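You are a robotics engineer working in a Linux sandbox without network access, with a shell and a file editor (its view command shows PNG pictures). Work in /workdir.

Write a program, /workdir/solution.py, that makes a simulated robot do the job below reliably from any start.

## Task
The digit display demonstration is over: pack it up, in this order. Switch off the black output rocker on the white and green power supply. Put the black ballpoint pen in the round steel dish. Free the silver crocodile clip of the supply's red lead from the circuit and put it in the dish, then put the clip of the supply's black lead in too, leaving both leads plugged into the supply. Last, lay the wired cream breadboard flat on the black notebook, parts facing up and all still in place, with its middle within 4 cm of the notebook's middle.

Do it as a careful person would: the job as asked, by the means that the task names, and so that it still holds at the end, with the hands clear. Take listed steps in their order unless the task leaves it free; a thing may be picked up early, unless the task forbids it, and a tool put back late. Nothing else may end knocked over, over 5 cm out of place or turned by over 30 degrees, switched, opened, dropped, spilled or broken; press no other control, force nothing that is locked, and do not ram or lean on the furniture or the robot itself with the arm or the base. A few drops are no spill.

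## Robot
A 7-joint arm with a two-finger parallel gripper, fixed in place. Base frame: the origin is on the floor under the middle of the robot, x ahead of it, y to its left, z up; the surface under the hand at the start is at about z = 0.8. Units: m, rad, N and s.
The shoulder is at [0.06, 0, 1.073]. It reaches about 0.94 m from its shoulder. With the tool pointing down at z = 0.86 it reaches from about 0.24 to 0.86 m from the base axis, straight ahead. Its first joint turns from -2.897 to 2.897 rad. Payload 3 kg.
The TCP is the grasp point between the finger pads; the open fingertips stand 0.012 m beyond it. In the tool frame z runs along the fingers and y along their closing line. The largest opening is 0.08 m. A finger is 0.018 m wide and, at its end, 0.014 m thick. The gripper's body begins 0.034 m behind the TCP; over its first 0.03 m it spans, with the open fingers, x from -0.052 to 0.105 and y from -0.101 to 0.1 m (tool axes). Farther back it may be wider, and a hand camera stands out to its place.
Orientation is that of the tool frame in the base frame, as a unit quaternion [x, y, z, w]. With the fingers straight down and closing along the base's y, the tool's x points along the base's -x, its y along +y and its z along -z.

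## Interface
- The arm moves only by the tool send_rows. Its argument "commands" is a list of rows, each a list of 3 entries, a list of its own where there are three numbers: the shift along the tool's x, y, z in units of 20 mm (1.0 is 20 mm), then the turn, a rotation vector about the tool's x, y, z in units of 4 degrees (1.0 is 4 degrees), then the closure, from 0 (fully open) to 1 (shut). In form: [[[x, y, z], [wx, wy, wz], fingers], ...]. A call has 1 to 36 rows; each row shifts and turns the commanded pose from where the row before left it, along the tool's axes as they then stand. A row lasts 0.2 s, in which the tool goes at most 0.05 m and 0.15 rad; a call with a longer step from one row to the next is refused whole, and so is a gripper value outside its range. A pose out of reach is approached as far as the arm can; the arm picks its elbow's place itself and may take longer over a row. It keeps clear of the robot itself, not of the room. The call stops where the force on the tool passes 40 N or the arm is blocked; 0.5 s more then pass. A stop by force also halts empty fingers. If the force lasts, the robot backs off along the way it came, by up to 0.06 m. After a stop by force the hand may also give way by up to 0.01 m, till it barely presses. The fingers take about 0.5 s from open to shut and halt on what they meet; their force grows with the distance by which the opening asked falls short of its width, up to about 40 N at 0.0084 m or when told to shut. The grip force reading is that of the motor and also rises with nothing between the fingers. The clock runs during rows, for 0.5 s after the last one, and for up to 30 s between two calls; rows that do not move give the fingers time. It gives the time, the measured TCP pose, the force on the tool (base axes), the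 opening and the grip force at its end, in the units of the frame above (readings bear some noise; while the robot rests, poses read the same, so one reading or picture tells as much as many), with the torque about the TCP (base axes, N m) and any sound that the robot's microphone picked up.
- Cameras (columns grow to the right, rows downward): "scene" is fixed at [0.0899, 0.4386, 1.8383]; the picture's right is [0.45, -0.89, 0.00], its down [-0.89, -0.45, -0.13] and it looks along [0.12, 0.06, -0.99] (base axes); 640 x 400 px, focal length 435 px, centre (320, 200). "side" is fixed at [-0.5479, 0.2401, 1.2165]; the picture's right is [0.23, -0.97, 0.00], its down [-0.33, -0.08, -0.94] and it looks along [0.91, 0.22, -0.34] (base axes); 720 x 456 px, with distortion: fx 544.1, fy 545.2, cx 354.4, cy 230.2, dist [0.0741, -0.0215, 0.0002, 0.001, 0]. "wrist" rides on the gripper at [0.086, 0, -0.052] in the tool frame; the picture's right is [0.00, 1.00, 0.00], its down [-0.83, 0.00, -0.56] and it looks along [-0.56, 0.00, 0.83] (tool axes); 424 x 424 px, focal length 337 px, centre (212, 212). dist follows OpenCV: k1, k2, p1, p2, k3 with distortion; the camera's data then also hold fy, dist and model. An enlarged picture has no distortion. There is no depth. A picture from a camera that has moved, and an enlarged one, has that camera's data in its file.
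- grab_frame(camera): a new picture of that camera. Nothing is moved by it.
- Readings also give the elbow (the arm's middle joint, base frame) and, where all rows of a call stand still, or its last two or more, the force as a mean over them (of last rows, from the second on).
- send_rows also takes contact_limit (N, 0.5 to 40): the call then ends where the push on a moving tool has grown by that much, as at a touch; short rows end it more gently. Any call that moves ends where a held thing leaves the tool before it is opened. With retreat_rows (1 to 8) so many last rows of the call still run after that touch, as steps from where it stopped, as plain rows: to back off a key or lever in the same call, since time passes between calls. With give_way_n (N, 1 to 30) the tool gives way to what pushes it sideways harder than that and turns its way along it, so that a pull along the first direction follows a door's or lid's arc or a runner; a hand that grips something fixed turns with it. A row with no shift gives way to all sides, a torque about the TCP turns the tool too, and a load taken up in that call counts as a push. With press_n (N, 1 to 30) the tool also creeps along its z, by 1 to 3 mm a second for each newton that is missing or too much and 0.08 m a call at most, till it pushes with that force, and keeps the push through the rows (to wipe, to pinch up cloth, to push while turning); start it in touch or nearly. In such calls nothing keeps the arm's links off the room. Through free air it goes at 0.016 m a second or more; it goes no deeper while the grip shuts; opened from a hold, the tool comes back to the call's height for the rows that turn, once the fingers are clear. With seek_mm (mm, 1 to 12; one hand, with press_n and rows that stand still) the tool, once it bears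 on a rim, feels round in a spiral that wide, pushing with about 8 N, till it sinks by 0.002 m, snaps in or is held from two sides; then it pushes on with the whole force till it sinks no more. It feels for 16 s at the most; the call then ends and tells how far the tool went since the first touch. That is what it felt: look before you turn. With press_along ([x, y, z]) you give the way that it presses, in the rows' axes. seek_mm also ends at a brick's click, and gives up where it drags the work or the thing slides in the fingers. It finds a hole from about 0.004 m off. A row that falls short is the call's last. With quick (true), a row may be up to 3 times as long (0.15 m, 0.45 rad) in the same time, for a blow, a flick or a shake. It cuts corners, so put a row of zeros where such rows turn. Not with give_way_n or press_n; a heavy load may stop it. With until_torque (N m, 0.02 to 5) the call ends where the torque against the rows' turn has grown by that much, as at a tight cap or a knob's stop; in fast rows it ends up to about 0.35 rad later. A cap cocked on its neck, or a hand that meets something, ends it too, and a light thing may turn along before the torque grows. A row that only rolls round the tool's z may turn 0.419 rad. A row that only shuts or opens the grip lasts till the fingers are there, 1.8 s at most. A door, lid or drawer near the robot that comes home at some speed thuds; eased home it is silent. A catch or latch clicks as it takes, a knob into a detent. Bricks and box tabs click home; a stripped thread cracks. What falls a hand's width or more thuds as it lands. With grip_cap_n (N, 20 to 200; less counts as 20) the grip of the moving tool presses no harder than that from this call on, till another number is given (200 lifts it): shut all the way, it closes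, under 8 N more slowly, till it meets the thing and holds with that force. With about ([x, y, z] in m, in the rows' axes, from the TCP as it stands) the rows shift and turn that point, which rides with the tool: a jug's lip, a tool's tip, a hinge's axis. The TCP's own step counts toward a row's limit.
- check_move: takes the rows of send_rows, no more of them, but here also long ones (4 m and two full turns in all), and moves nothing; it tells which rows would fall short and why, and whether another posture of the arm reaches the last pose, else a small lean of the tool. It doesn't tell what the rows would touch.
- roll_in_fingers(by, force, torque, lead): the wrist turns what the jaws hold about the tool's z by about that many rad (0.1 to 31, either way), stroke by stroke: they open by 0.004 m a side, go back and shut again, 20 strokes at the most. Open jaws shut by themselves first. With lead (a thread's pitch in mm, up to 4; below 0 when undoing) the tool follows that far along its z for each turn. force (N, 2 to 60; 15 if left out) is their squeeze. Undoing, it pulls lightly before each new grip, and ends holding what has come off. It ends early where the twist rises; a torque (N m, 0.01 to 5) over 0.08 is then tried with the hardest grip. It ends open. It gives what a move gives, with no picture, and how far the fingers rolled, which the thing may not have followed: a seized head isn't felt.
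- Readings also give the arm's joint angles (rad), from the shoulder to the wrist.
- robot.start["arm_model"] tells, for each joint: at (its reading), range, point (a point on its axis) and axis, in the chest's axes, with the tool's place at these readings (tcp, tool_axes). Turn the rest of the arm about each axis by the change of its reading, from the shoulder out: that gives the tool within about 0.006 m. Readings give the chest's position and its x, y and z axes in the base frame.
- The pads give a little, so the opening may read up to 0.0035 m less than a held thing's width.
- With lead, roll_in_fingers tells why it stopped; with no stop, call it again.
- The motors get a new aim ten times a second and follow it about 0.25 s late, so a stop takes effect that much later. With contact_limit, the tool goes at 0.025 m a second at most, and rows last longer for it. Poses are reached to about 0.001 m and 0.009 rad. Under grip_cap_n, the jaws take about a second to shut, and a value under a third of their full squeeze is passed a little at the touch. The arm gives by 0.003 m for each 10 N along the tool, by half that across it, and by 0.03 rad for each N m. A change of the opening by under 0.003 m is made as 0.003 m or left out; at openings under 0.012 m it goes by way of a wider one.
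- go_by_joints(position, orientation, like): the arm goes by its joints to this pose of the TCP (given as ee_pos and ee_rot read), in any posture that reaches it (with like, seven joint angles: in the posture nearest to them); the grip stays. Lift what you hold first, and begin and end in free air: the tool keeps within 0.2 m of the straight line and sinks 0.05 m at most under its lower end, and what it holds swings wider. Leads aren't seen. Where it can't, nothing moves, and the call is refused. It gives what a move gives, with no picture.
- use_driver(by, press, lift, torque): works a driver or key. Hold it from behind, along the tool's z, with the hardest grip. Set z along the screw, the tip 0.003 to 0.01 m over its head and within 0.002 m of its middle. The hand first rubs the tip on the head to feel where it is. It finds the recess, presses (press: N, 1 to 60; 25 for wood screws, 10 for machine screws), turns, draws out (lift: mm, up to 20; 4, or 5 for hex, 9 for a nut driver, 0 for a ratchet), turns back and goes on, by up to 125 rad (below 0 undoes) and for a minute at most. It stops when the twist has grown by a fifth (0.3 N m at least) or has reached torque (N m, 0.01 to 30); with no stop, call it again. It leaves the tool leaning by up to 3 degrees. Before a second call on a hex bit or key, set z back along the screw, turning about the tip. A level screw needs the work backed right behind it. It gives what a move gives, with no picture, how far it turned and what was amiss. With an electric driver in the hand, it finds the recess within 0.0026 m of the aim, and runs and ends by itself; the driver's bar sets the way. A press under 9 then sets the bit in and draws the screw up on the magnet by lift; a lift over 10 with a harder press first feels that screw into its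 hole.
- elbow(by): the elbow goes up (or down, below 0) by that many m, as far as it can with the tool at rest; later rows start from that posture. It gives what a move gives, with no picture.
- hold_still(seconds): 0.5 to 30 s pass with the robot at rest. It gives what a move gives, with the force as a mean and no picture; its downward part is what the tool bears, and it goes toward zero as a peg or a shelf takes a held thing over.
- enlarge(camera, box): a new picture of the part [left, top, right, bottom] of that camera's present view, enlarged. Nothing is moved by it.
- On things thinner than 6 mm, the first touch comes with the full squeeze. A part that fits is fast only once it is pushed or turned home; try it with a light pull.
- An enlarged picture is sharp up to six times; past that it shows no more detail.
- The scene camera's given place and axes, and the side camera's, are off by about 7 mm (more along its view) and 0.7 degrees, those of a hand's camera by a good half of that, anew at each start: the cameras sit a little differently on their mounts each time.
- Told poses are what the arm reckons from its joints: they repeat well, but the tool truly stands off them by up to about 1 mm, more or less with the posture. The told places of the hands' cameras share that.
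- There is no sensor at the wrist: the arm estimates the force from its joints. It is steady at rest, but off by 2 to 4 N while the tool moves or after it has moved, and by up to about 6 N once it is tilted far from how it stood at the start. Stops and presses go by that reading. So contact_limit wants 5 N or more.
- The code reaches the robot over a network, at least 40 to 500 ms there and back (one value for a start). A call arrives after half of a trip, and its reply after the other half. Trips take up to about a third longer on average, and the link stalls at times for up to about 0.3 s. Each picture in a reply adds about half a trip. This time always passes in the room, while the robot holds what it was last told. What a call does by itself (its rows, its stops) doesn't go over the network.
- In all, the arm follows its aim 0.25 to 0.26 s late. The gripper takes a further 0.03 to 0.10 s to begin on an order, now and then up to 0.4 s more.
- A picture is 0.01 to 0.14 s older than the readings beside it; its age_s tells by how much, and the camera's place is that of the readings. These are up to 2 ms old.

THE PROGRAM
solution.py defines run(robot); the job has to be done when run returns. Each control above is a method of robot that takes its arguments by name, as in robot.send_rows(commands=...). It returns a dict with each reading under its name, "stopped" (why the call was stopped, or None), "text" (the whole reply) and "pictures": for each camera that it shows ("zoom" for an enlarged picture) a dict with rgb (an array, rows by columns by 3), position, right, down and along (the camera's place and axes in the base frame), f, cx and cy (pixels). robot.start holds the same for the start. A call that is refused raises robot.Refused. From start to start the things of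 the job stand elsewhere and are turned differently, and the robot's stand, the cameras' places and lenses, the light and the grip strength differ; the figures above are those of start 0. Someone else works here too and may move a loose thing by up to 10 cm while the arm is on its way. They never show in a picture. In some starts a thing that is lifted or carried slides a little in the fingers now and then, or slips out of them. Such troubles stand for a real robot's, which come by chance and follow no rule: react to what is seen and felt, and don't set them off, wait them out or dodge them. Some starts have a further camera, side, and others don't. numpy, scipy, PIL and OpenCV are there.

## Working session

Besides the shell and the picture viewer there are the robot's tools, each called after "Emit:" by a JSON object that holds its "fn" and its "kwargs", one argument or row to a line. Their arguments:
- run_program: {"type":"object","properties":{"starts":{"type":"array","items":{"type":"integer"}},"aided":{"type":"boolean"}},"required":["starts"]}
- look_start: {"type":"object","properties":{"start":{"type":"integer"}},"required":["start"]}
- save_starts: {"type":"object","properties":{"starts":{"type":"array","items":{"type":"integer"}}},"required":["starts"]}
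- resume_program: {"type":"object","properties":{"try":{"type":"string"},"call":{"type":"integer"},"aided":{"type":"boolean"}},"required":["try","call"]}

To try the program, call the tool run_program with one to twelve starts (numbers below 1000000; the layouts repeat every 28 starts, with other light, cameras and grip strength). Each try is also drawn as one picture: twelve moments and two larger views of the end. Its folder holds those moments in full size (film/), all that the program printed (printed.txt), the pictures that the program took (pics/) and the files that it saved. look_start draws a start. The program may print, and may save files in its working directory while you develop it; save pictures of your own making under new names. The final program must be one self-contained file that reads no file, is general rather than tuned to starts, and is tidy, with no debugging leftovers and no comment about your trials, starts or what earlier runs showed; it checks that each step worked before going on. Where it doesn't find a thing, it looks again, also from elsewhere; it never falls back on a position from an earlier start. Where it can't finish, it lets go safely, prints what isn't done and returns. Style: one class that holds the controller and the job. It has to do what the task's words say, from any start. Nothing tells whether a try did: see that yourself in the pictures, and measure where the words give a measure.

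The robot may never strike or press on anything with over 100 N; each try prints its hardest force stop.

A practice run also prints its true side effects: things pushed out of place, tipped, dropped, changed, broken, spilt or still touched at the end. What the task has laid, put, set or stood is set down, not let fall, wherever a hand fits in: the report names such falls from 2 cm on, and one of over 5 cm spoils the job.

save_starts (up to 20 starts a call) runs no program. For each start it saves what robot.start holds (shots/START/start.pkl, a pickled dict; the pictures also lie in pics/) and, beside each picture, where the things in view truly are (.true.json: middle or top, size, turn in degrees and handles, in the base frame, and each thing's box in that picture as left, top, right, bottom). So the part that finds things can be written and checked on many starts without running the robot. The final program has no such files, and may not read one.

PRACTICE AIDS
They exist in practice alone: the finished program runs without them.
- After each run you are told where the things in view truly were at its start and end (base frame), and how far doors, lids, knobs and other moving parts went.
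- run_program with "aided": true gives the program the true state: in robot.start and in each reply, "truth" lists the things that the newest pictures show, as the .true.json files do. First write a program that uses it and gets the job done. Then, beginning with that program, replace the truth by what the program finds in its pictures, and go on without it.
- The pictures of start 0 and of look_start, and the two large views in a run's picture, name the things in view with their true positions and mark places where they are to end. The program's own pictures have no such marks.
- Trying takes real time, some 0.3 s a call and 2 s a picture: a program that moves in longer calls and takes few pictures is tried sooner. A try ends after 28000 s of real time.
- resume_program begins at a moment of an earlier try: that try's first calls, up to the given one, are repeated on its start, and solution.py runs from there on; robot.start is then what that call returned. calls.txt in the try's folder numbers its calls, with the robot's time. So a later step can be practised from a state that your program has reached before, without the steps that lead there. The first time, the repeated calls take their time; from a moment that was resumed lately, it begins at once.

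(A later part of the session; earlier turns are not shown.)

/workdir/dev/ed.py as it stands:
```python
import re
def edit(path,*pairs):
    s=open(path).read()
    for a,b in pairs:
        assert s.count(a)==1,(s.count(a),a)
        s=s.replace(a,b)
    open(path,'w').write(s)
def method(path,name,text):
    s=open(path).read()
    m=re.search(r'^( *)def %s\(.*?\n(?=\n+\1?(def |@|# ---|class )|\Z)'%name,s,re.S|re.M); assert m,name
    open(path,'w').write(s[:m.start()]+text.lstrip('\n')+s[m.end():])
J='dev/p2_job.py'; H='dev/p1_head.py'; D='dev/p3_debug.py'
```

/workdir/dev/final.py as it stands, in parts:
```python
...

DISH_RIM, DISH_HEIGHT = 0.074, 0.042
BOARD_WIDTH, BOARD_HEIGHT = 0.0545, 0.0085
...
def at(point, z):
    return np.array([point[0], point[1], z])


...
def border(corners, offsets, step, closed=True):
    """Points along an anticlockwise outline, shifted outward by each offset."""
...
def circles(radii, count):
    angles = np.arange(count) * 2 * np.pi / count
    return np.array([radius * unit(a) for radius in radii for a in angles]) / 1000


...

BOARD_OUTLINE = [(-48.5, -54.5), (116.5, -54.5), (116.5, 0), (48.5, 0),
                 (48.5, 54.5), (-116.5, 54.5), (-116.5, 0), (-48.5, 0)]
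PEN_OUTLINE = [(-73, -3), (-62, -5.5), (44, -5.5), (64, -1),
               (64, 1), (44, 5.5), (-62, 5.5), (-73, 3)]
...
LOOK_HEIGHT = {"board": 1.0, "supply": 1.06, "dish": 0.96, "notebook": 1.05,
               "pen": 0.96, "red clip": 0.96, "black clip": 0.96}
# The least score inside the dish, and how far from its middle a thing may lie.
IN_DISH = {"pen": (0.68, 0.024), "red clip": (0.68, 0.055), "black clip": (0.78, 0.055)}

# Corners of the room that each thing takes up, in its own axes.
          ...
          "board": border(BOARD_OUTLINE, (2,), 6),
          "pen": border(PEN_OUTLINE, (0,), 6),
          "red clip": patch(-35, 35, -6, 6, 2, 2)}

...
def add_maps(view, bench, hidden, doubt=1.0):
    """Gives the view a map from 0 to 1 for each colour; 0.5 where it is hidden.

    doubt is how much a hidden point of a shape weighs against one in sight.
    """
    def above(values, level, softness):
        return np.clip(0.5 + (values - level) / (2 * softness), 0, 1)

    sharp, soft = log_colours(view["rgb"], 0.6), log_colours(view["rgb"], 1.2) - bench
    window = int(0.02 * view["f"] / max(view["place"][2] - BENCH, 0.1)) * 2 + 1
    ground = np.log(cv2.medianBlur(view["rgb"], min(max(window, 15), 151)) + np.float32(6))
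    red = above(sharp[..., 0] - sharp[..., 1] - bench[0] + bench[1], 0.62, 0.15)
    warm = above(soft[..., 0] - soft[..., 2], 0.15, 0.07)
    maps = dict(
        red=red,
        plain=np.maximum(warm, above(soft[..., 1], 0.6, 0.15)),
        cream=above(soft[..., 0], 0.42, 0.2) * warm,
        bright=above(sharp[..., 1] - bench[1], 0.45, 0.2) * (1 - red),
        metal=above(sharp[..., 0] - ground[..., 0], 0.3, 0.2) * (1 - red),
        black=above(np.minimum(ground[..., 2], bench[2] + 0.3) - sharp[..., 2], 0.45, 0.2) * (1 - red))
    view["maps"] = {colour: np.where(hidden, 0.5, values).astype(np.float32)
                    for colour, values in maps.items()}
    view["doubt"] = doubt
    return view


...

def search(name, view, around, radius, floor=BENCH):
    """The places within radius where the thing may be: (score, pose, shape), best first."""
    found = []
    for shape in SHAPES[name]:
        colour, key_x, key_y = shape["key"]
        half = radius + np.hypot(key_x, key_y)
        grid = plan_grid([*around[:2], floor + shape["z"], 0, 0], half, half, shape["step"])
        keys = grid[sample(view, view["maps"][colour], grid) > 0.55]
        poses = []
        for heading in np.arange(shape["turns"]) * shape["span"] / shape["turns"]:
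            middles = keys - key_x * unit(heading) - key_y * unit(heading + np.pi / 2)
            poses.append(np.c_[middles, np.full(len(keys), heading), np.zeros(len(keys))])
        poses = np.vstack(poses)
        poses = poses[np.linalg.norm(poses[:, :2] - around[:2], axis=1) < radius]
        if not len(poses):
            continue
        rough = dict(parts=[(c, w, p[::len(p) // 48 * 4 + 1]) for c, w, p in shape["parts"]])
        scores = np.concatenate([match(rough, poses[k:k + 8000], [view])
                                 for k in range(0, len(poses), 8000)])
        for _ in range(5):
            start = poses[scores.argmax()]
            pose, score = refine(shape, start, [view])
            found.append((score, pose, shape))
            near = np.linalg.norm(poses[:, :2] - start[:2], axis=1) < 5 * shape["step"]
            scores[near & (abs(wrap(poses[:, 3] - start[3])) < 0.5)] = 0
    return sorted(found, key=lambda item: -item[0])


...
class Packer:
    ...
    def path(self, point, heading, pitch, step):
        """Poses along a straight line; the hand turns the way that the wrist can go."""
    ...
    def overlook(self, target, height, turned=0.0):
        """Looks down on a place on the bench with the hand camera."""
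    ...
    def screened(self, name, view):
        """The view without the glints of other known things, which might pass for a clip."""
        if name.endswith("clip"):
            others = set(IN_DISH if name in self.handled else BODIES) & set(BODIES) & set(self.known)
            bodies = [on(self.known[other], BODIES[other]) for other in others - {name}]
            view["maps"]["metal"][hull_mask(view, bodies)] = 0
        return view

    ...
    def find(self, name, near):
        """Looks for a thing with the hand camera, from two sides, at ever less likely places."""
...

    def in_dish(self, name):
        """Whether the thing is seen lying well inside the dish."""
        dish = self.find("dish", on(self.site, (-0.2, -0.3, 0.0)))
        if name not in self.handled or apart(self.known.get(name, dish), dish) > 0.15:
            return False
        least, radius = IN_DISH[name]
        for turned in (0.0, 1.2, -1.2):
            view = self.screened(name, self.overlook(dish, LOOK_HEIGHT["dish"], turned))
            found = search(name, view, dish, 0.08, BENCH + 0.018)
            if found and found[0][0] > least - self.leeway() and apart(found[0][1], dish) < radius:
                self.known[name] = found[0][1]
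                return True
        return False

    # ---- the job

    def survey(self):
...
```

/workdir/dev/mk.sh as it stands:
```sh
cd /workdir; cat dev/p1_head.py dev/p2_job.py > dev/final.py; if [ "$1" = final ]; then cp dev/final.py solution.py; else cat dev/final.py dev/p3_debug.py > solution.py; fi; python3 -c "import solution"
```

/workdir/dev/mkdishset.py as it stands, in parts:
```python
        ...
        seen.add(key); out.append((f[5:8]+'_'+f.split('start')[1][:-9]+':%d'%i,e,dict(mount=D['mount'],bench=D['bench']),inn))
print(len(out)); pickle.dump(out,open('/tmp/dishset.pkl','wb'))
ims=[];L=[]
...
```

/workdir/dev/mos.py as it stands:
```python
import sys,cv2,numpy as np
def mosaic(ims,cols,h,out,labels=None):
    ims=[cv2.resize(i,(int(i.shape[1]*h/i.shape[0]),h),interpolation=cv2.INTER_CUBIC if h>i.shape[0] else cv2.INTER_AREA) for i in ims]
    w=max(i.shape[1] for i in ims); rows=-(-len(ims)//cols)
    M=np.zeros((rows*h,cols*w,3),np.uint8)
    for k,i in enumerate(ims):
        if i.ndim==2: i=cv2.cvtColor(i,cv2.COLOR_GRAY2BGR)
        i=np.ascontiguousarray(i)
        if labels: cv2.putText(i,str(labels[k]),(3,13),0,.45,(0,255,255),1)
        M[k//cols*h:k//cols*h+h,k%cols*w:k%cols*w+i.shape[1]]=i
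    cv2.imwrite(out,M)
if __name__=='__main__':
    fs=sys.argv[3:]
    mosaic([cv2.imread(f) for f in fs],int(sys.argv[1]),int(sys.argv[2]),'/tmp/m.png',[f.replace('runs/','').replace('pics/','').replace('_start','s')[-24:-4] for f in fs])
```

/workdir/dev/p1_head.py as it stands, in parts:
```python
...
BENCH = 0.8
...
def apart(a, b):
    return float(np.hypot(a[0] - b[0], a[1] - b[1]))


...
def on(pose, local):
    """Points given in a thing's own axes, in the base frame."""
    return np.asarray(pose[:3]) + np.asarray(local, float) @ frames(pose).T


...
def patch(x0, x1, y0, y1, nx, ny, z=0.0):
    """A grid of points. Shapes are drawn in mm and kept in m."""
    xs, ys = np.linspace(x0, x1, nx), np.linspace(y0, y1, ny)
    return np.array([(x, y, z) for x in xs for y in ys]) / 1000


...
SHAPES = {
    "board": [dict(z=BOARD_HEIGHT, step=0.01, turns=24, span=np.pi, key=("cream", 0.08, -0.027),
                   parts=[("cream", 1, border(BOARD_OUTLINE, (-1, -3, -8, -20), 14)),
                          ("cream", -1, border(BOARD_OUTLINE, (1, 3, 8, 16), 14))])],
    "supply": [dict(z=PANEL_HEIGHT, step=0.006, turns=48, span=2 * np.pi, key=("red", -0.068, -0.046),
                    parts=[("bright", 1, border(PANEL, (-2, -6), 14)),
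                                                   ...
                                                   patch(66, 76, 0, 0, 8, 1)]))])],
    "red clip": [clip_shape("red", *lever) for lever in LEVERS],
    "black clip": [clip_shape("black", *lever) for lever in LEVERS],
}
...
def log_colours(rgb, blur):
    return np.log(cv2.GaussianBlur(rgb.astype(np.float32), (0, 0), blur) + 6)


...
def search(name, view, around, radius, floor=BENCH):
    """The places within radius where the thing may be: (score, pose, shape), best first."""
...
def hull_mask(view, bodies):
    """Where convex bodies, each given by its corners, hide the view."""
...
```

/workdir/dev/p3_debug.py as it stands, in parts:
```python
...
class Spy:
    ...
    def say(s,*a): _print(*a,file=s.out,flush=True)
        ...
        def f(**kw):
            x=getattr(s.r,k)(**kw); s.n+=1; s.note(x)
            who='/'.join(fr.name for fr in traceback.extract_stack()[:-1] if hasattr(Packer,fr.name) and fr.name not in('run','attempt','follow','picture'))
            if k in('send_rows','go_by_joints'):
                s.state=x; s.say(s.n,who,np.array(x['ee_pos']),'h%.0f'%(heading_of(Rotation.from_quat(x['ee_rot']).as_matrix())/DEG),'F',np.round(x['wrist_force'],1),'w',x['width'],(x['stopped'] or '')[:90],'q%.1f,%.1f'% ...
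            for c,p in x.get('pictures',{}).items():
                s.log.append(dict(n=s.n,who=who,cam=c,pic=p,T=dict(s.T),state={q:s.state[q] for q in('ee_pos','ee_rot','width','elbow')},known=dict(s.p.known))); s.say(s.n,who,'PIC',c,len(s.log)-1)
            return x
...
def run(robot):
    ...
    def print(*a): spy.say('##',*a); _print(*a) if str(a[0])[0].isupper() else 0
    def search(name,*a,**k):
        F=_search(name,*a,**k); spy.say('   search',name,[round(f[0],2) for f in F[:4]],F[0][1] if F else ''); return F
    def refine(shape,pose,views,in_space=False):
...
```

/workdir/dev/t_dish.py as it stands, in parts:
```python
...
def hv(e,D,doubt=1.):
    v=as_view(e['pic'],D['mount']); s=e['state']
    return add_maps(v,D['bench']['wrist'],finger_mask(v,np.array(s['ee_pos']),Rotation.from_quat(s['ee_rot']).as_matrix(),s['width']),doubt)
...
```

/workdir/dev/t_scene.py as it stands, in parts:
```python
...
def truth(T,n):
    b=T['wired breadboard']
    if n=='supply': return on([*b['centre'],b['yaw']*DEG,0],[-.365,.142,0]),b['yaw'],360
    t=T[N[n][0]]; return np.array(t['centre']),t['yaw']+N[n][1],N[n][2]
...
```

View /tmp/m.png

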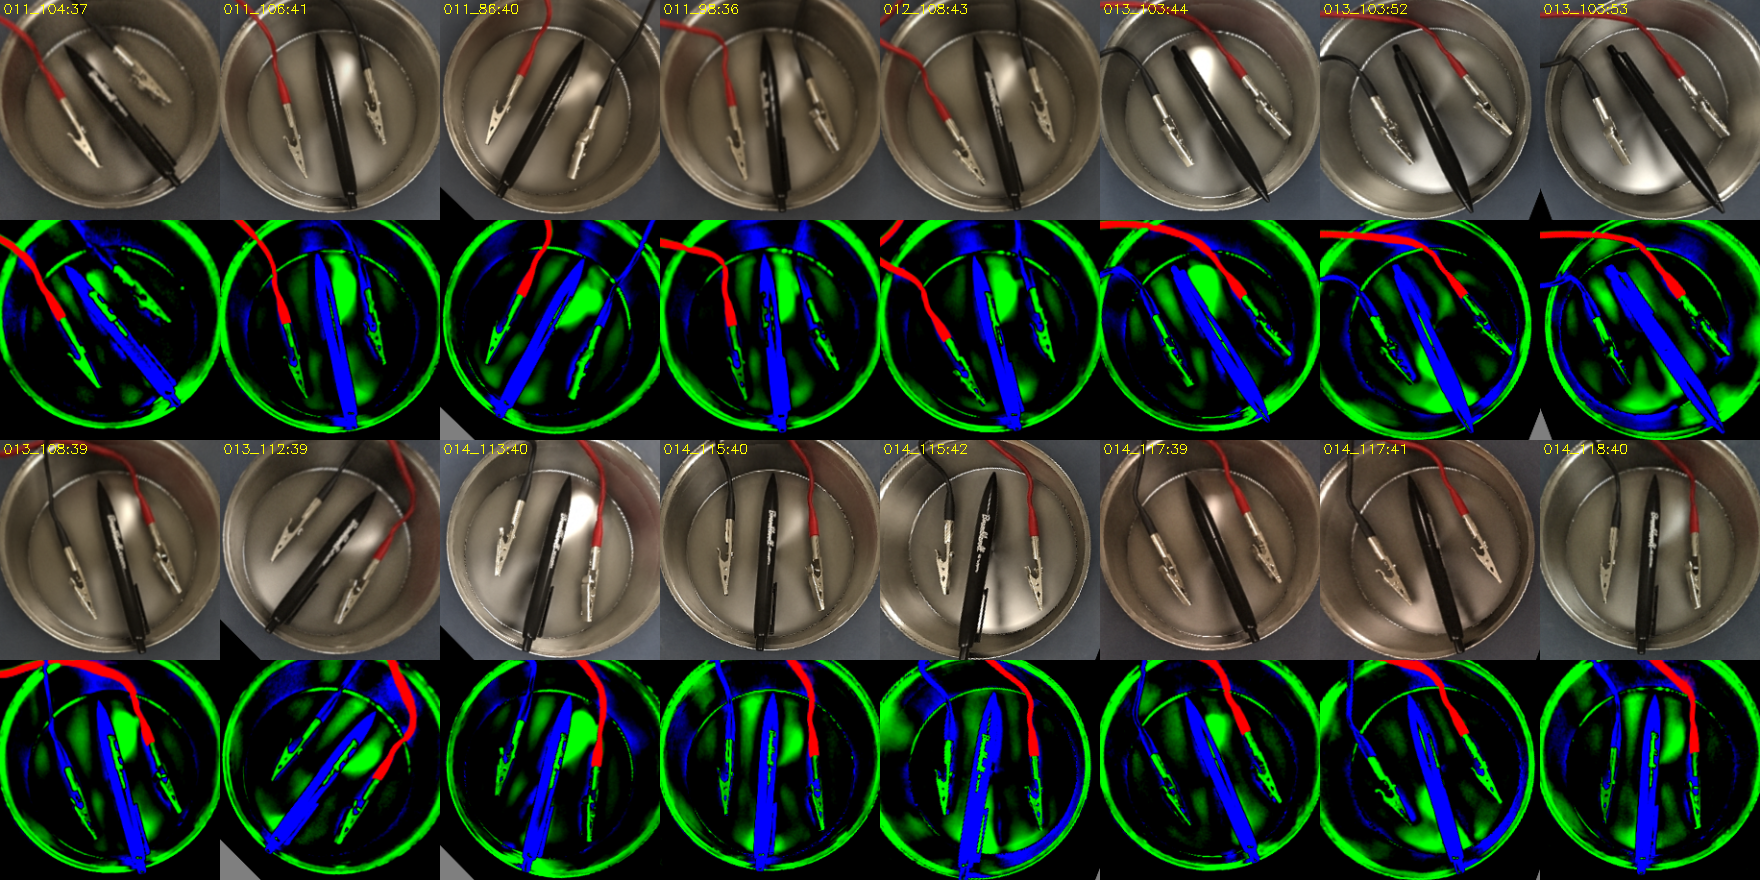

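```bash
cd /workdir && cat > dev/t_in2.py <<'E'
from t_dish import *
import p1_head as P
S=pickle.load(open('/tmp/dishset.pkl','rb')); names=('pen','red clip','black clip')
def shape(boot,wm):
    return [dict(z=.0045,step=.003,turns=60,span=2*np.pi,key=(boot,-.028,0),parts=[('detail',1.5,patch(4,28,-3,3,7,3)),('detail',.5,patch(-20,0,-1,1,6,2)),('metal',wm,patch(-19,-3,-.8,.8,6,2)),('black',-.7,patch(-19,28,-1,1,10,2)),('red',-.7,patch(-19,28,-1,1,10,2)),(boot,1.5,patch(-34,-22,-1.3,1.3,5,2)),(boot,-.5,patch(-34,-22,-6,6,4,2))])]
for lev,wm in eval(sys.argv[1]):
  R={}; ims=[]
  for n,e,D,inn in S:
    v=hv(e,D); d=e['known']['dish']; K={}
    s=log_colours(v['rgb'],.6)[...,1]-log_colours(v['rgb'],2.5)[...,1] if 0 else log_colours(v['rgb'],1.2)[...,1]-log_colours(v['rgb'],2.5)[...,1]
    t=cv2.GaussianBlur(abs(s),(0,0),2.5); v['maps']['detail']=np.clip(.5+(t-lev)/(lev*.6),0,1).astype('f4')
    if all(inn): ims.append((v['maps']['detail']*255).astype('u1'))
    for nm,q in zip(names,inn):
        if nm!='pen': P.SHAPES['x']=shape(nm.split()[0],wm)
        F=search('x' if nm!='pen' else nm,v,d,.055,BENCH+.018); F=[f for f in F if apart(f[1],d)<.055]
        if q and F and nm!='black clip':
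            h=hull_mask(v,[on(F[0][1],patch(-76,68,-12,12,2,2) if nm=='pen' else patch(-35,38,-11,11,2,2))]); v['maps']['detail'][h]=0
        R.setdefault((nm,q),[]).append('%.2f'%(F[0][0] if F else 0)+('(%.0f)'%(1000*apart(F[0][1],truth(e['T'],nm)[0])) if q and F else '')+'@'+n[1:])
  print(lev,wm)
  for k in sorted(R): print('  ',k,*sorted(R[k],reverse=not k[1])[:5])
mosaic(ims[:16],8,200,'/tmp/m.png')
E
python3 dev/t_in2.py '[(.03,.2),(.045,.2)]'
```

```text
0.03 0.2
   ('black clip', False) 0.89@13_103:37 0.85@13_108:32 0.84@13_112:32 0.84@13_108:18 0.84@12_108:18
   ('black clip', True) 0.84(2)@11_104:37 0.89(1)@13_103:52 0.89(2)@14_113:40 0.89(4)@12_103:60 0.90(1)@14_117:39
   ('pen', True) 0.79(2)@12_108:43 0.80(1)@11_98:27 0.80(11)@11_98:36 0.80(22)@12_103:19 0.80(3)@12_108:18
   ('red clip', False) 0.00@14_120:18 0.00@14_119:20 0.00@14_118:19 0.00@14_117:18 0.00@14_115:19
   ('red clip', True) 0.96(2)@14_115:40 0.97(2)@14_118:40 0.97(3)@14_115:33 0.97(3)@14_118:33 0.97(4)@11_98:27
0.045 0.2
   ('black clip', False) 0.86@13_103:37 0.82@11_108:27 0.82@11_108:18 0.81@12_108:27 0.80@13_108:32
   ('black clip', True) 0.83(2)@11_104:37 0.88(2)@14_113:40 0.89(1)@13_103:52 0.89(4)@12_103:60 0.89(4)@13_103:44
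   ('pen', True) 0.79(2)@12_108:43 0.80(1)@11_98:27 0.80(11)@11_98:36 0.80(22)@12_103:19 0.80(3)@12_108:18
   ('red clip', False) 0.00@14_120:18 0.00@14_119:20 0.00@14_118:19 0.00@14_117:18 0.00@14_115:19
   ('red clip', True) 0.90(3)@12_108:38 0.95(4)@11_98:27 0.96(2)@11_108:27 0.96(2)@14_115:40 0.96(4)@11_98:36
```

```bash
cd /workdir && sed -i "s/^    if all(inn): ims/    v['maps']['detail'][~hull_mask(v,[at(d,.814)+circles((54,),24)])]=0\n    if all(inn): ims/" dev/t_in2.py && python3 dev/t_in2.py '[(.035,.2),(.05,.2)]'
```

```text
0.035 0.2
   ('black clip', False) 0.63@13_103:37 0.62@12_108:38 0.61@14_120:34 0.60@12_103:39 0.59@14_120:32
   ('black clip', True) 0.84(2)@11_104:37 0.89(1)@13_103:52 0.89(2)@14_113:40 0.89(4)@12_103:60 0.90(1)@14_117:39
   ('pen', True) 0.79(2)@12_108:43 0.80(1)@11_98:27 0.80(11)@11_98:36 0.80(22)@12_103:19 0.80(3)@12_108:18
   ('red clip', False) 0.00@14_120:18 0.00@14_119:20 0.00@14_118:19 0.00@14_117:18 0.00@14_115:19
   ('red clip', True) 0.95(3)@14_115:40 0.96(2)@12_108:38 0.96(5)@14_115:33 0.96(6)@14_120:32 0.97(2)@13_108:39
0.05 0.2
   ('black clip', False) 0.56@13_103:37 0.55@14_120:34 0.54@12_108:38 0.53@14_120:32 0.53@12_103:39
   ('black clip', True) 0.82(2)@11_104:37 0.87(2)@14_113:40 0.88(5)@12_103:60 0.89(1)@13_103:52 0.89(1)@14_117:39
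   ('pen', True) 0.79(2)@12_108:43 0.80(1)@11_98:27 0.80(11)@11_98:36 0.80(22)@12_103:19 0.80(3)@12_108:18
   ('red clip', False) 0.00@14_120:18 0.00@14_119:20 0.00@14_118:19 0.00@14_117:18 0.00@14_115:19
   ('red clip', True) 0.88(3)@12_108:38 0.94(4)@11_98:27 0.95(1)@12_108:27 0.95(2)@11_108:27 0.95(3)@14_115:40
```

```bash
cd /workdir && python3 - <<'E'
import sys,re; sys.path.insert(0,'dev')
from ed import *
edit(H,('''

BOARD_OUTLINE =''','''

def stowed_clip_shape(boot):
    """A clip on the dish's steel, from which it stands out by its fine detail alone."""
    middle = patch(-19, 28, -1, 1, 10, 2)
    return dict(z=0.0045, step=0.003, turns=60, span=2 * np.pi, key=(boot, -0.028, 0.0),
                parts=[("detail", 1.5, patch(4, 28, -3, 3, 7, 3)),
                       ("detail", 0.5, patch(-20, 0, -1, 1, 6, 2)),
                       ("metal", 0.2, patch(-19, -3, -0.8, 0.8, 6, 2)),
                       ("black", -0.7, middle),
                       ("red", -0.7, middle),
                       (boot, 1.5, patch(-34, -22, -1.3, 1.3, 5, 2)),
                       (boot, -0.5, patch(-34, -22, -6, 6, 4, 2))])


BOARD_OUTLINE ='''),
('''# The least score inside the dish, and how far from its middle a thing may lie.
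IN_DISH = {"pen": (0.68, 0.024), "red clip": (0.68, 0.055), "black clip": (0.78, 0.055)}
''','''# The shapes of things inside the dish, and how far from its middle they may lie.
IN_DISH = {"pen": (SHAPES["pen"], 0.026),
           "red clip": ([stowed_clip_shape("red")], 0.055),
           "black clip": ([stowed_clip_shape("black")], 0.055)}
'''),
('''"pen": border(PEN_OUTLINE, (0,), 6),
          "red clip": patch(-35, 35, -6, 6, 2, 2)}''','''"pen": patch(-76, 68, -12, 12, 2, 2),
          "red clip": patch(-35, 38, -11, 11, 2, 2)}'''),
('''def search(name, view, around, radius, floor=BENCH):
    """The places within radius where the thing may be''','''def search(shapes, view, around, radius, floor=BENCH):
    """The places within radius where a thing may be'''),
('for shape in SHAPES[name]:','for shape in shapes:'),
('''    maps = dict(
        red=red,
''','''    fine = abs(soft[..., 1] + bench[1] - log_colours(view["rgb"], 2.5)[..., 1])
    maps = dict(
        red=red,
        detail=above(cv2.GaussianBlur(fine, (0, 0), 2.5), 0.04, 0.012),
'''),
('DISH_RIM, DISH_HEIGHT = 0.074, 0.042','DISH_RIM, DISH_HEIGHT, DISH_FLOOR = 0.074, 0.042, BENCH + 0.014'))
s=open(J).read()
s=re.sub(r'search\(("\w+"|name),',r'search(SHAPES[\1],',s); open(J,'w').write(s)
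method(J,'in_dish','''
    def in_dish(self, name):
        """Whether the thing is seen lying well inside the dish."""
        dish = self.find("dish", on(self.site, (-0.2, -0.3, 0.0)))
        if name not in self.handled or apart(self.known.get(name, dish), dish) > 0.15:
            return False
        shapes, radius = IN_DISH[name]
        for turned in (0.0, 1.2, -1.2):
            view = self.screened(name, self.overlook(dish, LOOK_HEIGHT["dish"], turned))
            view["maps"]["detail"] *= hull_mask(view, [at(dish, DISH_FLOOR) + circles((54,), 24)])
            for score, pose, _ in search(shapes, view, dish, 0.08, DISH_FLOOR + 0.004)[:1]:
                if score > 0.7 and apart(pose, dish) < radius:
                    self.known[name] = pose
                    return True
        return False
''')
edit(D,("spy.say('   search',name,","spy.say('   search',([n for n in SHAPES if SHAPES[n] is name]+['stowed '+name[0]['key'][0]])[0],"))
E
sh dev/mk.sh; awk 'length>108' dev/final.py
```

```text
        print("grip", name, clip, shape["side"], spot, round(wrap(heading - flip - clip[3]) / DEG), round(pitch / DEG), round(flip))
        self.shift(self.point + by * unit(heading), 0.008, press_n=8, press_along=(-UP @ self.axes).tolist())
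```

Emit:
{"fn": "run_program", "kwargs": {
  "starts": [119,122,123,124,127,139],
  "aided": true
}}

```text
start 119: the program ran to its end; ended at 404 s after 210 calls; force stops 0; side effects: none; picture: runs/019_start119/film.png
truly, at the start (base frame, m): supply output switch middle [0.14, 0.794, 0.87], turned to 10.0 degrees (shut -10.0, open 10.0); ballpoint pen middle [0.434, 0.608, 0.811], turned -77.0 degrees; steel parts dish middle [0.289, 0.399, 0.821], turned -152.0 degrees; red lead alligator clip middle [0.377, 0.588, 0.803], turned -14.0 degrees; black lead alligator clip middle [0.125, 0.677, 0.804], turned -63.0 degrees; wired breadboard middle [0.435, 0.698, 0.804], turned 0.0 degrees; notebook middle [0.712, 0.345, 0.806], turned 37.0 degrees; pliers middle [-0.212, 0.63, 0.808], turned 80.0 degrees; red supply lead middle [0.162, 0.611, 0.814]; black supply lead middle [0.099, 0.687, 0.815]; supply mains switch middle [0.002, 0.794, 0.87], turned to 10.0 degrees (shut -10.0, open 10.0); red supply lead plug middle [0.053, 0.784, 0.874], turned 0.0 degrees
truly, at the end (base frame, m): supply output switch middle [0.14, 0.794, 0.87], turned to -10.0 degrees (shut -10.0, open 10.0); ballpoint pen middle [0.291, 0.397, 0.829], turned -61.0 degrees; steel parts dish middle [0.289, 0.399, 0.821], turned -152.0 degrees; red lead alligator clip middle [0.324, 0.411, 0.818], turned -134.0 degrees; black lead alligator clip middle [0.268, 0.379, 0.822], turned -132.0 degrees; wired breadboard middle [0.713, 0.343, 0.817], turned -50.0 degrees; notebook middle [0.712, 0.345, 0.806], turned 37.0 degrees; bit eight jumper middle [0.711, 0.344, 0.83], turned -50.0 degrees; bit four jumper middle [0.71, 0.348, 0.829], turned -50.0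 degrees; segment e resistor middle [0.71, 0.377, 0.828], turned -49.0 degrees; segment d resistor middle [0.708, 0.372, 0.827], turned -50.0 degrees; bit two jumper middle [0.709, 0.348, 0.826], turned -50.0 degrees; segment c resistor middle [0.713, 0.372, 0.826], turned -50.0 degrees; tall unused rail jumper middle [0.723, 0.321, 0.826], turned -50.0 degrees; segment e jumper middle [0.745, 0.366, 0.828], turned -50.0 degrees; bit one jumper middle [0.714, 0.34, 0.823], turned -50.0 degrees
truly, parts that move: supply output switch turns from -10 (shut) to 10 (open) degrees: 10 at the start, -10 to 10 on the way, -10 at the end; supply mains switch turns from -10 (shut) to 10 (open) degrees: 10 at the start, 10 to 10 on the way, 10 at the end; red lead clip jaw turns from 0 (shut) to 21 (open) degrees: 0.1 at the start, -2.2 to 17.3 on the way, -2.2 at the end; calculator one key slides from 0 (shut) to 2 (open) mm: -0 at the start, -0 to -0 on the way, -0 at the end; calculator clear key slides from 0 (shut) to 2 (open) mm: -0 at the start, -0 to -0 on the way, -0 at the end; calculator four key slides from 0 (shut) to 2 (open) mm: -0 at the start, -0 to -0 on the way, -0 at the end; calculator seven key slides from 0 (shut) to 2 (open) mm: -0 at the start, -0 to -0 on the way, -0 at the end; pen click button slides from 0 (shut) to 6 (open) mm: -0 at the start, -0 to -0 on the way, -0 at the end
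All packed up.

start 122: the program ran to its end; ended at 456 s after 261 calls; force stops 0; side effects: none; picture: runs/019_start122/film.png
truly, at the start (base frame, m): supply output switch middle [0.625, 0.569, 0.87], turned to 10.0 degrees (shut -10.0, open 10.0); ballpoint pen middle [0.701, 0.229, 0.811], turned -122.0 degrees; steel parts dish middle [0.333, 0.347, 0.821], turned 126.0 degrees; red lead alligator clip middle [0.647, 0.255, 0.803], turned -59.0 degrees; black lead alligator clip middle [0.507, 0.537, 0.805], turned -66.0 degrees; wired breadboard middle [0.765, 0.292, 0.804], turned -45.0 degrees; notebook middle [0.592, -0.013, 0.806], turned -169.0 degrees; pen click button middle [0.664, 0.171, 0.804], slid to -0.0 (shut 0.0, open 0.006); red lead clip jaw middle [0.668, 0.261, 0.804], turned to 0.1 degrees (shut 0.0, open 21.0); red supply lead middle [0.511, 0.424, 0.814]; supply wire middle [0.688, 0.276, 0.807], turned -45.0 degrees; ten-way switch block middle [0.726, 0.293, 0.81], turned -45.0 degrees; black supply lead middle [0.473, 0.496, 0.816]; bit eight jumper middle [0.763, 0.293, 0.817], turned -45.0 degrees; bit four jumper middle [0.761, 0.297, 0.816], turned -45.0 degrees; bit two jumper middle [0.761, 0.296, 0.813], turned -45.0 degrees
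truly, at the end (base frame, m): supply output switch middle [0.625, 0.569, 0.87], turned to -10.0 degrees (shut -10.0, open 10.0); ballpoint pen middle [0.331, 0.343, 0.829], turned -132.0 degrees; steel parts dish middle [0.333, 0.347, 0.821], turned 126.0 degrees; red lead alligator clip middle [0.352, 0.32, 0.818], turned 139.0 degrees; black lead alligator clip middle [0.311, 0.366, 0.819], turned 143.0 degrees; wired breadboard middle [0.587, -0.012, 0.817], turned -75.0 degrees; notebook middle [0.592, -0.013, 0.806], turned -169.0 degrees; bit eight jumper middle [0.585, -0.01, 0.83], turned -75.0 degrees; bit four jumper middle [0.586, -0.006, 0.829], turned -75.0 degrees; segment e resistor middle [0.599, 0.02, 0.828], turned -75.0 degrees; segment d resistor middle [0.595, 0.015, 0.827], turned -75.0 degrees; bit two jumper middle [0.585, -0.006, 0.826], turned -75.0 degrees; segment c resistor middle [0.599, 0.014, 0.826], turned -75.0 degrees; tall unused rail jumper middle [0.586, -0.036, 0.826], turned -75.0 degrees; segment e jumper middle [0.626, -0.006, 0.828], turned -75.0 degrees; bit one jumper middle [0.586, -0.015, 0.823], turned -75.0 degrees
truly, parts that move: supply output switch turns from -10 (shut) to 10 (open) degrees: 10 at the start, -10 to 10 on the way, -10 at the end; pen click button slides from 0 (shut) to 6 (open) mm: -0 at the start, -0 to -0 on the way, -0 at the end; red lead clip jaw turns from 0 (shut) to 21 (open) degrees: 0.1 at the start, -2.2 to 13.9 on the way, -2.2 at the end; black lead clip jaw turns from 0 (shut) to 21 (open) degrees: -2.2 at the start, -2.2 to 11.9 on the way, -2.2 at the end; supply mains switch turns from -10 (shut) to 10 (open) degrees: 10 at the start, 10 to 10 on the way, 10 at the end; current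 limit selector turns from 0 (shut) to 120 (open) degrees: 80 at the start, 80 to 80 on the way, 80 at the end; voltage selector turns from 0 (shut) to 160 (open) degrees: 80 at the start, 80 to 80 on the way, 80 at the end; bench lamp head turns from 0 (shut) to 45 (open) degrees: -0 at the start, -0 to -0 on the way, -0 at the end
Trying again: the board slipped out
Trying again: the board slipped out
Trying again: the board slipped out
All packed up.

start 123: the program ran to its end; ended at 320 s after 193 calls; force stops 1, the hardest at 40 N; side effects: none; picture: runs/019_start123/film.png
truly, at the start (base frame, m): supply output switch middle [0.744, 0.01, 0.87], turned to 10.0 degrees (shut -10.0, open 10.0); ballpoint pen middle [0.558, -0.284, 0.811], turned -167.0 degrees; steel parts dish middle [0.341, -0.174, 0.821], turned -75.0 degrees; red lead alligator clip middle [0.538, -0.227, 0.803], turned -104.0 degrees; black lead alligator clip middle [0.563, -0.092, 0.804], turned 126.0 degrees; wired breadboard middle [0.648, -0.285, 0.804], turned -90.0 degrees; notebook middle [0.289, -0.406, 0.806], turned -110.0 degrees; black lead clip jaw middle [0.543, -0.099, 0.804], turned to -2.2 degrees (shut 0.0, open 21.0); red lead clip jaw middle [0.557, -0.238, 0.804], turned to 0.0 degrees (shut 0.0, open 21.0); pen click button middle [0.491, -0.299, 0.804], slid to -0.0 (shut 0.0, open 0.006); supply wire middle [0.582, -0.242, 0.807], turned -90.0 degrees; red supply lead middle [0.561, -0.012, 0.814]; ten-way switch block middle [0.62, -0.257, 0.81], turned -90.0 degrees; black supply lead middle [0.603, -0.021, 0.815]; ground wire middle [0.638, -0.238, 0.808], turned -90.0 degrees; large unused loop jumper middle [0.601, -0.313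, 0.813], turned -90.0 degrees
truly, at the end (base frame, m): supply output switch middle [0.744, 0.01, 0.87], turned to -10.0 degrees (shut -10.0, open 10.0); ballpoint pen middle [0.339, -0.179, 0.829], turned -147.0 degrees; steel parts dish middle [0.341, -0.174, 0.821], turned -75.0 degrees; red lead alligator clip middle [0.36, -0.209, 0.822], turned 131.0 degrees; black lead alligator clip middle [0.327, -0.151, 0.823], turned 116.0 degrees; wired breadboard middle [0.288, -0.41, 0.817], turned 164.0 degrees; notebook middle [0.289, -0.406, 0.806], turned -110.0 degrees; bit eight jumper middle [0.29, -0.41, 0.83], turned 164.0 degrees; bit four jumper middle [0.294, -0.412, 0.829], turned 164.0 degrees; segment e resistor middle [0.309, -0.437, 0.828], turned 164.0 degrees; segment d resistor middle [0.308, -0.431, 0.827], turned 164.0 degrees; bit two jumper middle [0.294, -0.412, 0.826], turned 164.0 degrees; segment c resistor middle [0.304, -0.434, 0.826], turned 164.0 degrees; tall unused rail jumper middle [0.267, -0.398, 0.826], turned 164.0 degrees; segment e jumper middle [0.274, -0.447, 0.828], turned 164.0 degrees; bit one jumper middle [0.285, -0.408, 0.823], turned 164.0 degrees
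truly, parts that move: supply output switch turns from -10 (shut) to 10 (open) degrees: 10 at the start, -10 to 10 on the way, -10 at the end; black lead clip jaw turns from 0 (shut) to 21 (open) degrees: -2.2 at the start, -2.2 to 12.1 on the way, -2.2 at the end; red lead clip jaw turns from 0 (shut) to 21 (open) degrees: 0 at the start, -2.2 to 12.2 on the way, -2.2 at the end; pen click button slides from 0 (shut) to 6 (open) mm: -0 at the start, -0 to -0 on the way, -0 at the end; supply mains switch turns from -10 (shut) to 10 (open) degrees: 10 at the start, 10 to 10 on the way, 10 at the end; current limit selector turns from 0 (shut) to 120 (open) degrees: 80 at the start, 80 to 80 on the way, 80 at the end; voltage selector turns from 0 (shut) to 160 (open) degrees: 80 at the start, 80 to 80 on the way, 80 at the end; bench lamp head turns from 0 (shut) to 45 (open) degrees: -0 at the start, -0 to -0 on the way, -0 at the end
All packed up.

start 124: the program ran to its end; ended at 387 s after 212 calls; force stops 0; side effects: none; picture: runs/019_start124/film.png
truly, at the start (base frame, m): supply output switch middle [0.625, 0.569, 0.87], turned to 10.0 degrees (shut -10.0, open 10.0); ballpoint pen middle [0.701, 0.229, 0.811], turned -122.0 degrees; steel parts dish middle [0.29, 0.348, 0.821], turned 59.0 degrees; red lead alligator clip middle [0.647, 0.255, 0.803], turned -59.0 degrees; black lead alligator clip middle [0.537, 0.434, 0.804], turned 77.0 degrees; wired breadboard middle [0.766, 0.292, 0.804], turned -45.0 degrees; notebook middle [0.463, 0.17, 0.806], turned 144.0 degrees; pliers middle [0.26, 0.701, 0.808], turned 35.0 degrees; red supply lead middle [0.511, 0.423, 0.814]; black lead clip jaw middle [0.518, 0.444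, 0.804], turned to -2.2 degrees (shut 0.0, open 21.0); supply mains switch middle [0.528, 0.666, 0.87], turned to 10.0 degrees (shut -10.0, open 10.0); red supply lead plug middle [0.557, 0.623, 0.874], turned -45.0 degrees; black supply lead middle [0.548, 0.453, 0.815]; black supply lead plug middle [0.581, 0.599, 0.874], turned -45.0 degrees
truly, at the end (base frame, m): supply output switch middle [0.625, 0.568, 0.87], turned to -10.0 degrees (shut -10.0, open 10.0); ballpoint pen middle [0.288, 0.344, 0.829], turned -137.0 degrees; steel parts dish middle [0.29, 0.348, 0.821], turned 59.0 degrees; red lead alligator clip middle [0.311, 0.319, 0.818], turned 148.0 degrees; black lead alligator clip middle [0.271, 0.371, 0.821], turned 142.0 degrees; wired breadboard middle [0.463, 0.169, 0.817], turned -121.0 degrees; notebook middle [0.463, 0.17, 0.806], turned 144.0 degrees; bit eight jumper middle [0.463, 0.172, 0.83], turned -121.0 degrees; bit four jumper middle [0.466, 0.174, 0.829], turned -121.0 degrees; segment e resistor middle [0.494, 0.183, 0.828], turned -121.0 degrees; segment d resistor middle [0.488, 0.183, 0.827], turned -121.0 degrees; bit two jumper middle [0.466, 0.175, 0.826], turned -121.0 degrees; segment c resistor middle [0.49, 0.179, 0.826], turned -121.0 degrees; tall unused rail jumper middle [0.445, 0.153, 0.826], turned -121.0 degrees; segment e jumper middle [0.495, 0.146, 0.828], turned -121.0 degrees; bit one jumper middle [0.46, 0.167, 0.823], turned -121.0 degrees
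truly, parts that move: supply output switch turns from -10 (shut) to 10 (open) degrees: 10 at the start, -10 to 10 on the way, -10 at the end; black lead clip jaw turns from 0 (shut) to 21 (open) degrees: -2.2 at the start, -2.2 to 10.3 on the way, -2.2 at the end; supply mains switch turns from -10 (shut) to 10 (open) degrees: 10 at the start, 10 to 10 on the way, 10 at the end; pen click button slides from 0 (shut) to 6 (open) mm: -0 at the start, -0 to -0 on the way, -0 at the end; red lead clip jaw turns from 0 (shut) to 21 (open) degrees: 0 at the start, -2.2 to 14.8 on the way, -2.2 at the end; current limit selector turns from 0 (shut) to 120 (open) degrees: 80 at the start, 80 to 80 on the way, 80 at the end; voltage selector turns from 0 (shut) to 160 (open) degrees: 80 at the start, 80 to 80 on the way, 80 at the end; bench lamp head turns from 0 (shut) to 45 (open) degrees: -0 at the start, -0 to -0 on the way, -0 at the end
All packed up.

start 127: the program ran to its end; ended at 461 s after 228 calls; force stops 0; side effects: none; picture: runs/019_start127/film.png
truly, at the start (base frame, m): supply output switch middle [0.09, 0.894, 0.87], turned to 10.0 degrees (shut -10.0, open 10.0); ballpoint pen middle [0.384, 0.708, 0.811], turned -77.0 degrees; steel parts dish middle [0.037, 0.485, 0.821], turned 145.0 degrees; red lead alligator clip middle [0.327, 0.688, 0.803], turned -14.0 degrees; black lead alligator clip middle [0.13, 0.798, 0.804], turned -73.0 degrees; wired breadboard middle [0.385, 0.798, 0.804], turned 0.0 degrees; notebook middle [0.392, 0.443, 0.806], turned -160.0 degrees; red supply lead middle [0.112, 0.711, 0.814]; black supply lead middle [0.087, 0.794, 0.815]; black lead clip jaw middle [0.152, 0.799, 0.804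], turned to -2.2 degrees (shut 0.0, open 21.0); pliers middle [-0.262, 0.73, 0.808], turned 80.0 degrees; red supply lead plug middle [0.003, 0.884, 0.874], turned 0.0 degrees
truly, at the end (base frame, m): supply output switch middle [0.09, 0.894, 0.87], turned to -10.0 degrees (shut -10.0, open 10.0); ballpoint pen middle [0.039, 0.478, 0.829], turned -88.0 degrees; steel parts dish middle [0.037, 0.485, 0.821], turned 145.0 degrees; red lead alligator clip middle [0.072, 0.482, 0.818], turned -167.0 degrees; black lead alligator clip middle [0.011, 0.473, 0.821], turned -165.0 degrees; wired breadboard middle [0.39, 0.444, 0.817], turned -67.0 degrees; notebook middle [0.392, 0.443, 0.806], turned -160.0 degrees; bit eight jumper middle [0.388, 0.445, 0.83], turned -67.0 degrees; bit four jumper middle [0.388, 0.449, 0.829], turned -67.0 degrees; segment e resistor middle [0.397, 0.477, 0.828], turned -67.0 degrees; segment d resistor middle [0.394, 0.472, 0.827], turned -67.0 degrees; bit two jumper middle [0.388, 0.449, 0.826], turned -67.0 degrees; segment c resistor middle [0.399, 0.471, 0.826], turned -67.0 degrees; tall unused rail jumper middle [0.393, 0.42, 0.826], turned -67.0 degrees; segment e jumper middle [0.428, 0.456, 0.828], turned -67.0 degrees; bit one jumper middle [0.39, 0.44, 0.823], turned -67.0 degrees
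truly, parts that move: supply output switch turns from -10 (shut) to 10 (open) degrees: 10 at the start, -10 to 10 on the way, -10 at the end; black lead clip jaw turns from 0 (shut) to 21 (open) degrees: -2.2 at the start, -2.2 to 15.1 on the way, -2.2 at the end; red lead clip jaw turns from 0 (shut) to 21 (open) degrees: 0 at the start, -2.2 to 9.6 on the way, -2.2 at the end; pen click button slides from 0 (shut) to 6 (open) mm: -0 at the start, -0 to -0 on the way, -0 at the end; number two slide switch slides from 0 (shut) to 2 (open) mm: -0 at the start, -0 to -0 on the way, -0 at the end; number three slide switch slides from 0 (shut) to 2 (open) mm: -0 at the start, -0 to -0 on the way, -0 at the end; number one slide switch slides from 0 (shut) to 2 (open) mm: 2 at the start, 2 to 2 on the way, 2 at the end; number four slide switch slides from 0 (shut) to 2 (open) mm: -0 at the start, -0 to -0 on the way, -0 at the end
All packed up.

start 139: the program ran to its end; ended at 335 s after 197 calls; force stops 1, the hardest at 40 N; side effects: none; picture: runs/019_start139/film.png
truly, at the start (base frame, m): supply output switch middle [-0.01, 0.794, 0.87], turned to 10.0 degrees (shut -10.0, open 10.0); ballpoint pen middle [0.284, 0.608, 0.811], turned -77.0 degrees; steel parts dish middle [0.064, 0.352, 0.821], turned -78.0 degrees; red lead alligator clip middle [0.227, 0.588, 0.803], turned -14.0 degrees; black lead alligator clip middle [0.054, 0.656, 0.804], turned -88.0 degrees; wired breadboard middle [0.285, 0.698, 0.804], turned 0.0 degrees; notebook middle [0.384, 0.329, 0.806], turned 0.0 degrees; bench lamp head middle [0.1, 0.814, 1.201], turned to -0.0 degrees (shut 0.0, open 45.0); red supply lead middle [0.012, 0.611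, 0.814]; black supply lead middle [-0.017, 0.682, 0.815]; black lead clip jaw middle [0.076, 0.651, 0.804], turned to -2.2 degrees (shut 0.0, open 21.0); black supply lead plug middle [-0.063, 0.784, 0.874], turned 0.0 degrees; red supply lead plug middle [-0.097, 0.784, 0.874], turned 0.0 degrees; supply mains switch middle [-0.148, 0.794, 0.87], turned to 10.0 degrees (shut -10.0, open 10.0); current limit selector middle [-0.046, 0.831, 0.873], turned to 80.0 degrees (shut 0.0, open 120.0); voltage selector middle [-0.114, 0.831, 0.873], turned to 80.0 degrees (shut 0.0, open 160.0)
truly, at the end (base frame, m): supply output switch middle [-0.01, 0.794, 0.87], turned to -10.0 degrees (shut -10.0, open 10.0); ballpoint pen middle [0.066, 0.348, 0.829], turned -72.0 degrees; steel parts dish middle [0.064, 0.352, 0.821], turned -78.0 degrees; red lead alligator clip middle [0.098, 0.361, 0.822], turned -152.0 degrees; black lead alligator clip middle [0.037, 0.348, 0.821], turned -161.0 degrees; wired breadboard middle [0.386, 0.329, 0.817], turned -86.0 degrees; notebook middle [0.384, 0.329, 0.806], turned 0.0 degrees; bit eight jumper middle [0.384, 0.331, 0.83], turned -86.0 degrees; bit four jumper middle [0.386, 0.335, 0.829], turned -86.0 degrees; segment e resistor middle [0.403, 0.358, 0.828], turned -86.0 degrees; segment d resistor middle [0.398, 0.354, 0.827], turned -86.0 degrees; bit two jumper middle [0.385, 0.335, 0.826], turned -86.0 degrees; segment c resistor middle [0.402, 0.352, 0.826], turned -86.0 degrees; tall unused rail jumper middle [0.38, 0.305, 0.826], turned -86.0 degrees; segment e jumper middle [0.425, 0.328, 0.828], turned -86.0 degrees; bit one jumper middle [0.385, 0.326, 0.823], turned -86.0 degrees
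truly, parts that move: supply output switch turns from -10 (shut) to 10 (open) degrees: 10 at the start, -10 to 10 on the way, -10 at the end; bench lamp head turns from 0 (shut) to 45 (open) degrees: -0 at the start, -0 to -0 on the way, -0 at the end; black lead clip jaw turns from 0 (shut) to 21 (open) degrees: -2.2 at the start, -2.2 to 4.9 on the way, -2.2 at the end; supply mains switch turns from -10 (shut) to 10 (open) degrees: 10 at the start, 10 to 10 on the way, 10 at the end; current limit selector turns from 0 (shut) to 120 (open) degrees: 80 at the start, 80 to 80 on the way, 80 at the end; voltage selector turns from 0 (shut) to 160 (open) degrees: 80 at the start, 80 to 80 on the way, 80 at the end; red lead clip jaw turns from 0 (shut) to 21 (open) degrees: 0 at the start, -2.2 to 11.4 on the way, -2.2 at the end; pen click button slides from 0 (shut) to 6 (open) mm: -0 at the start, -0 to -0 on the way, -0 at the end
All packed up.
```

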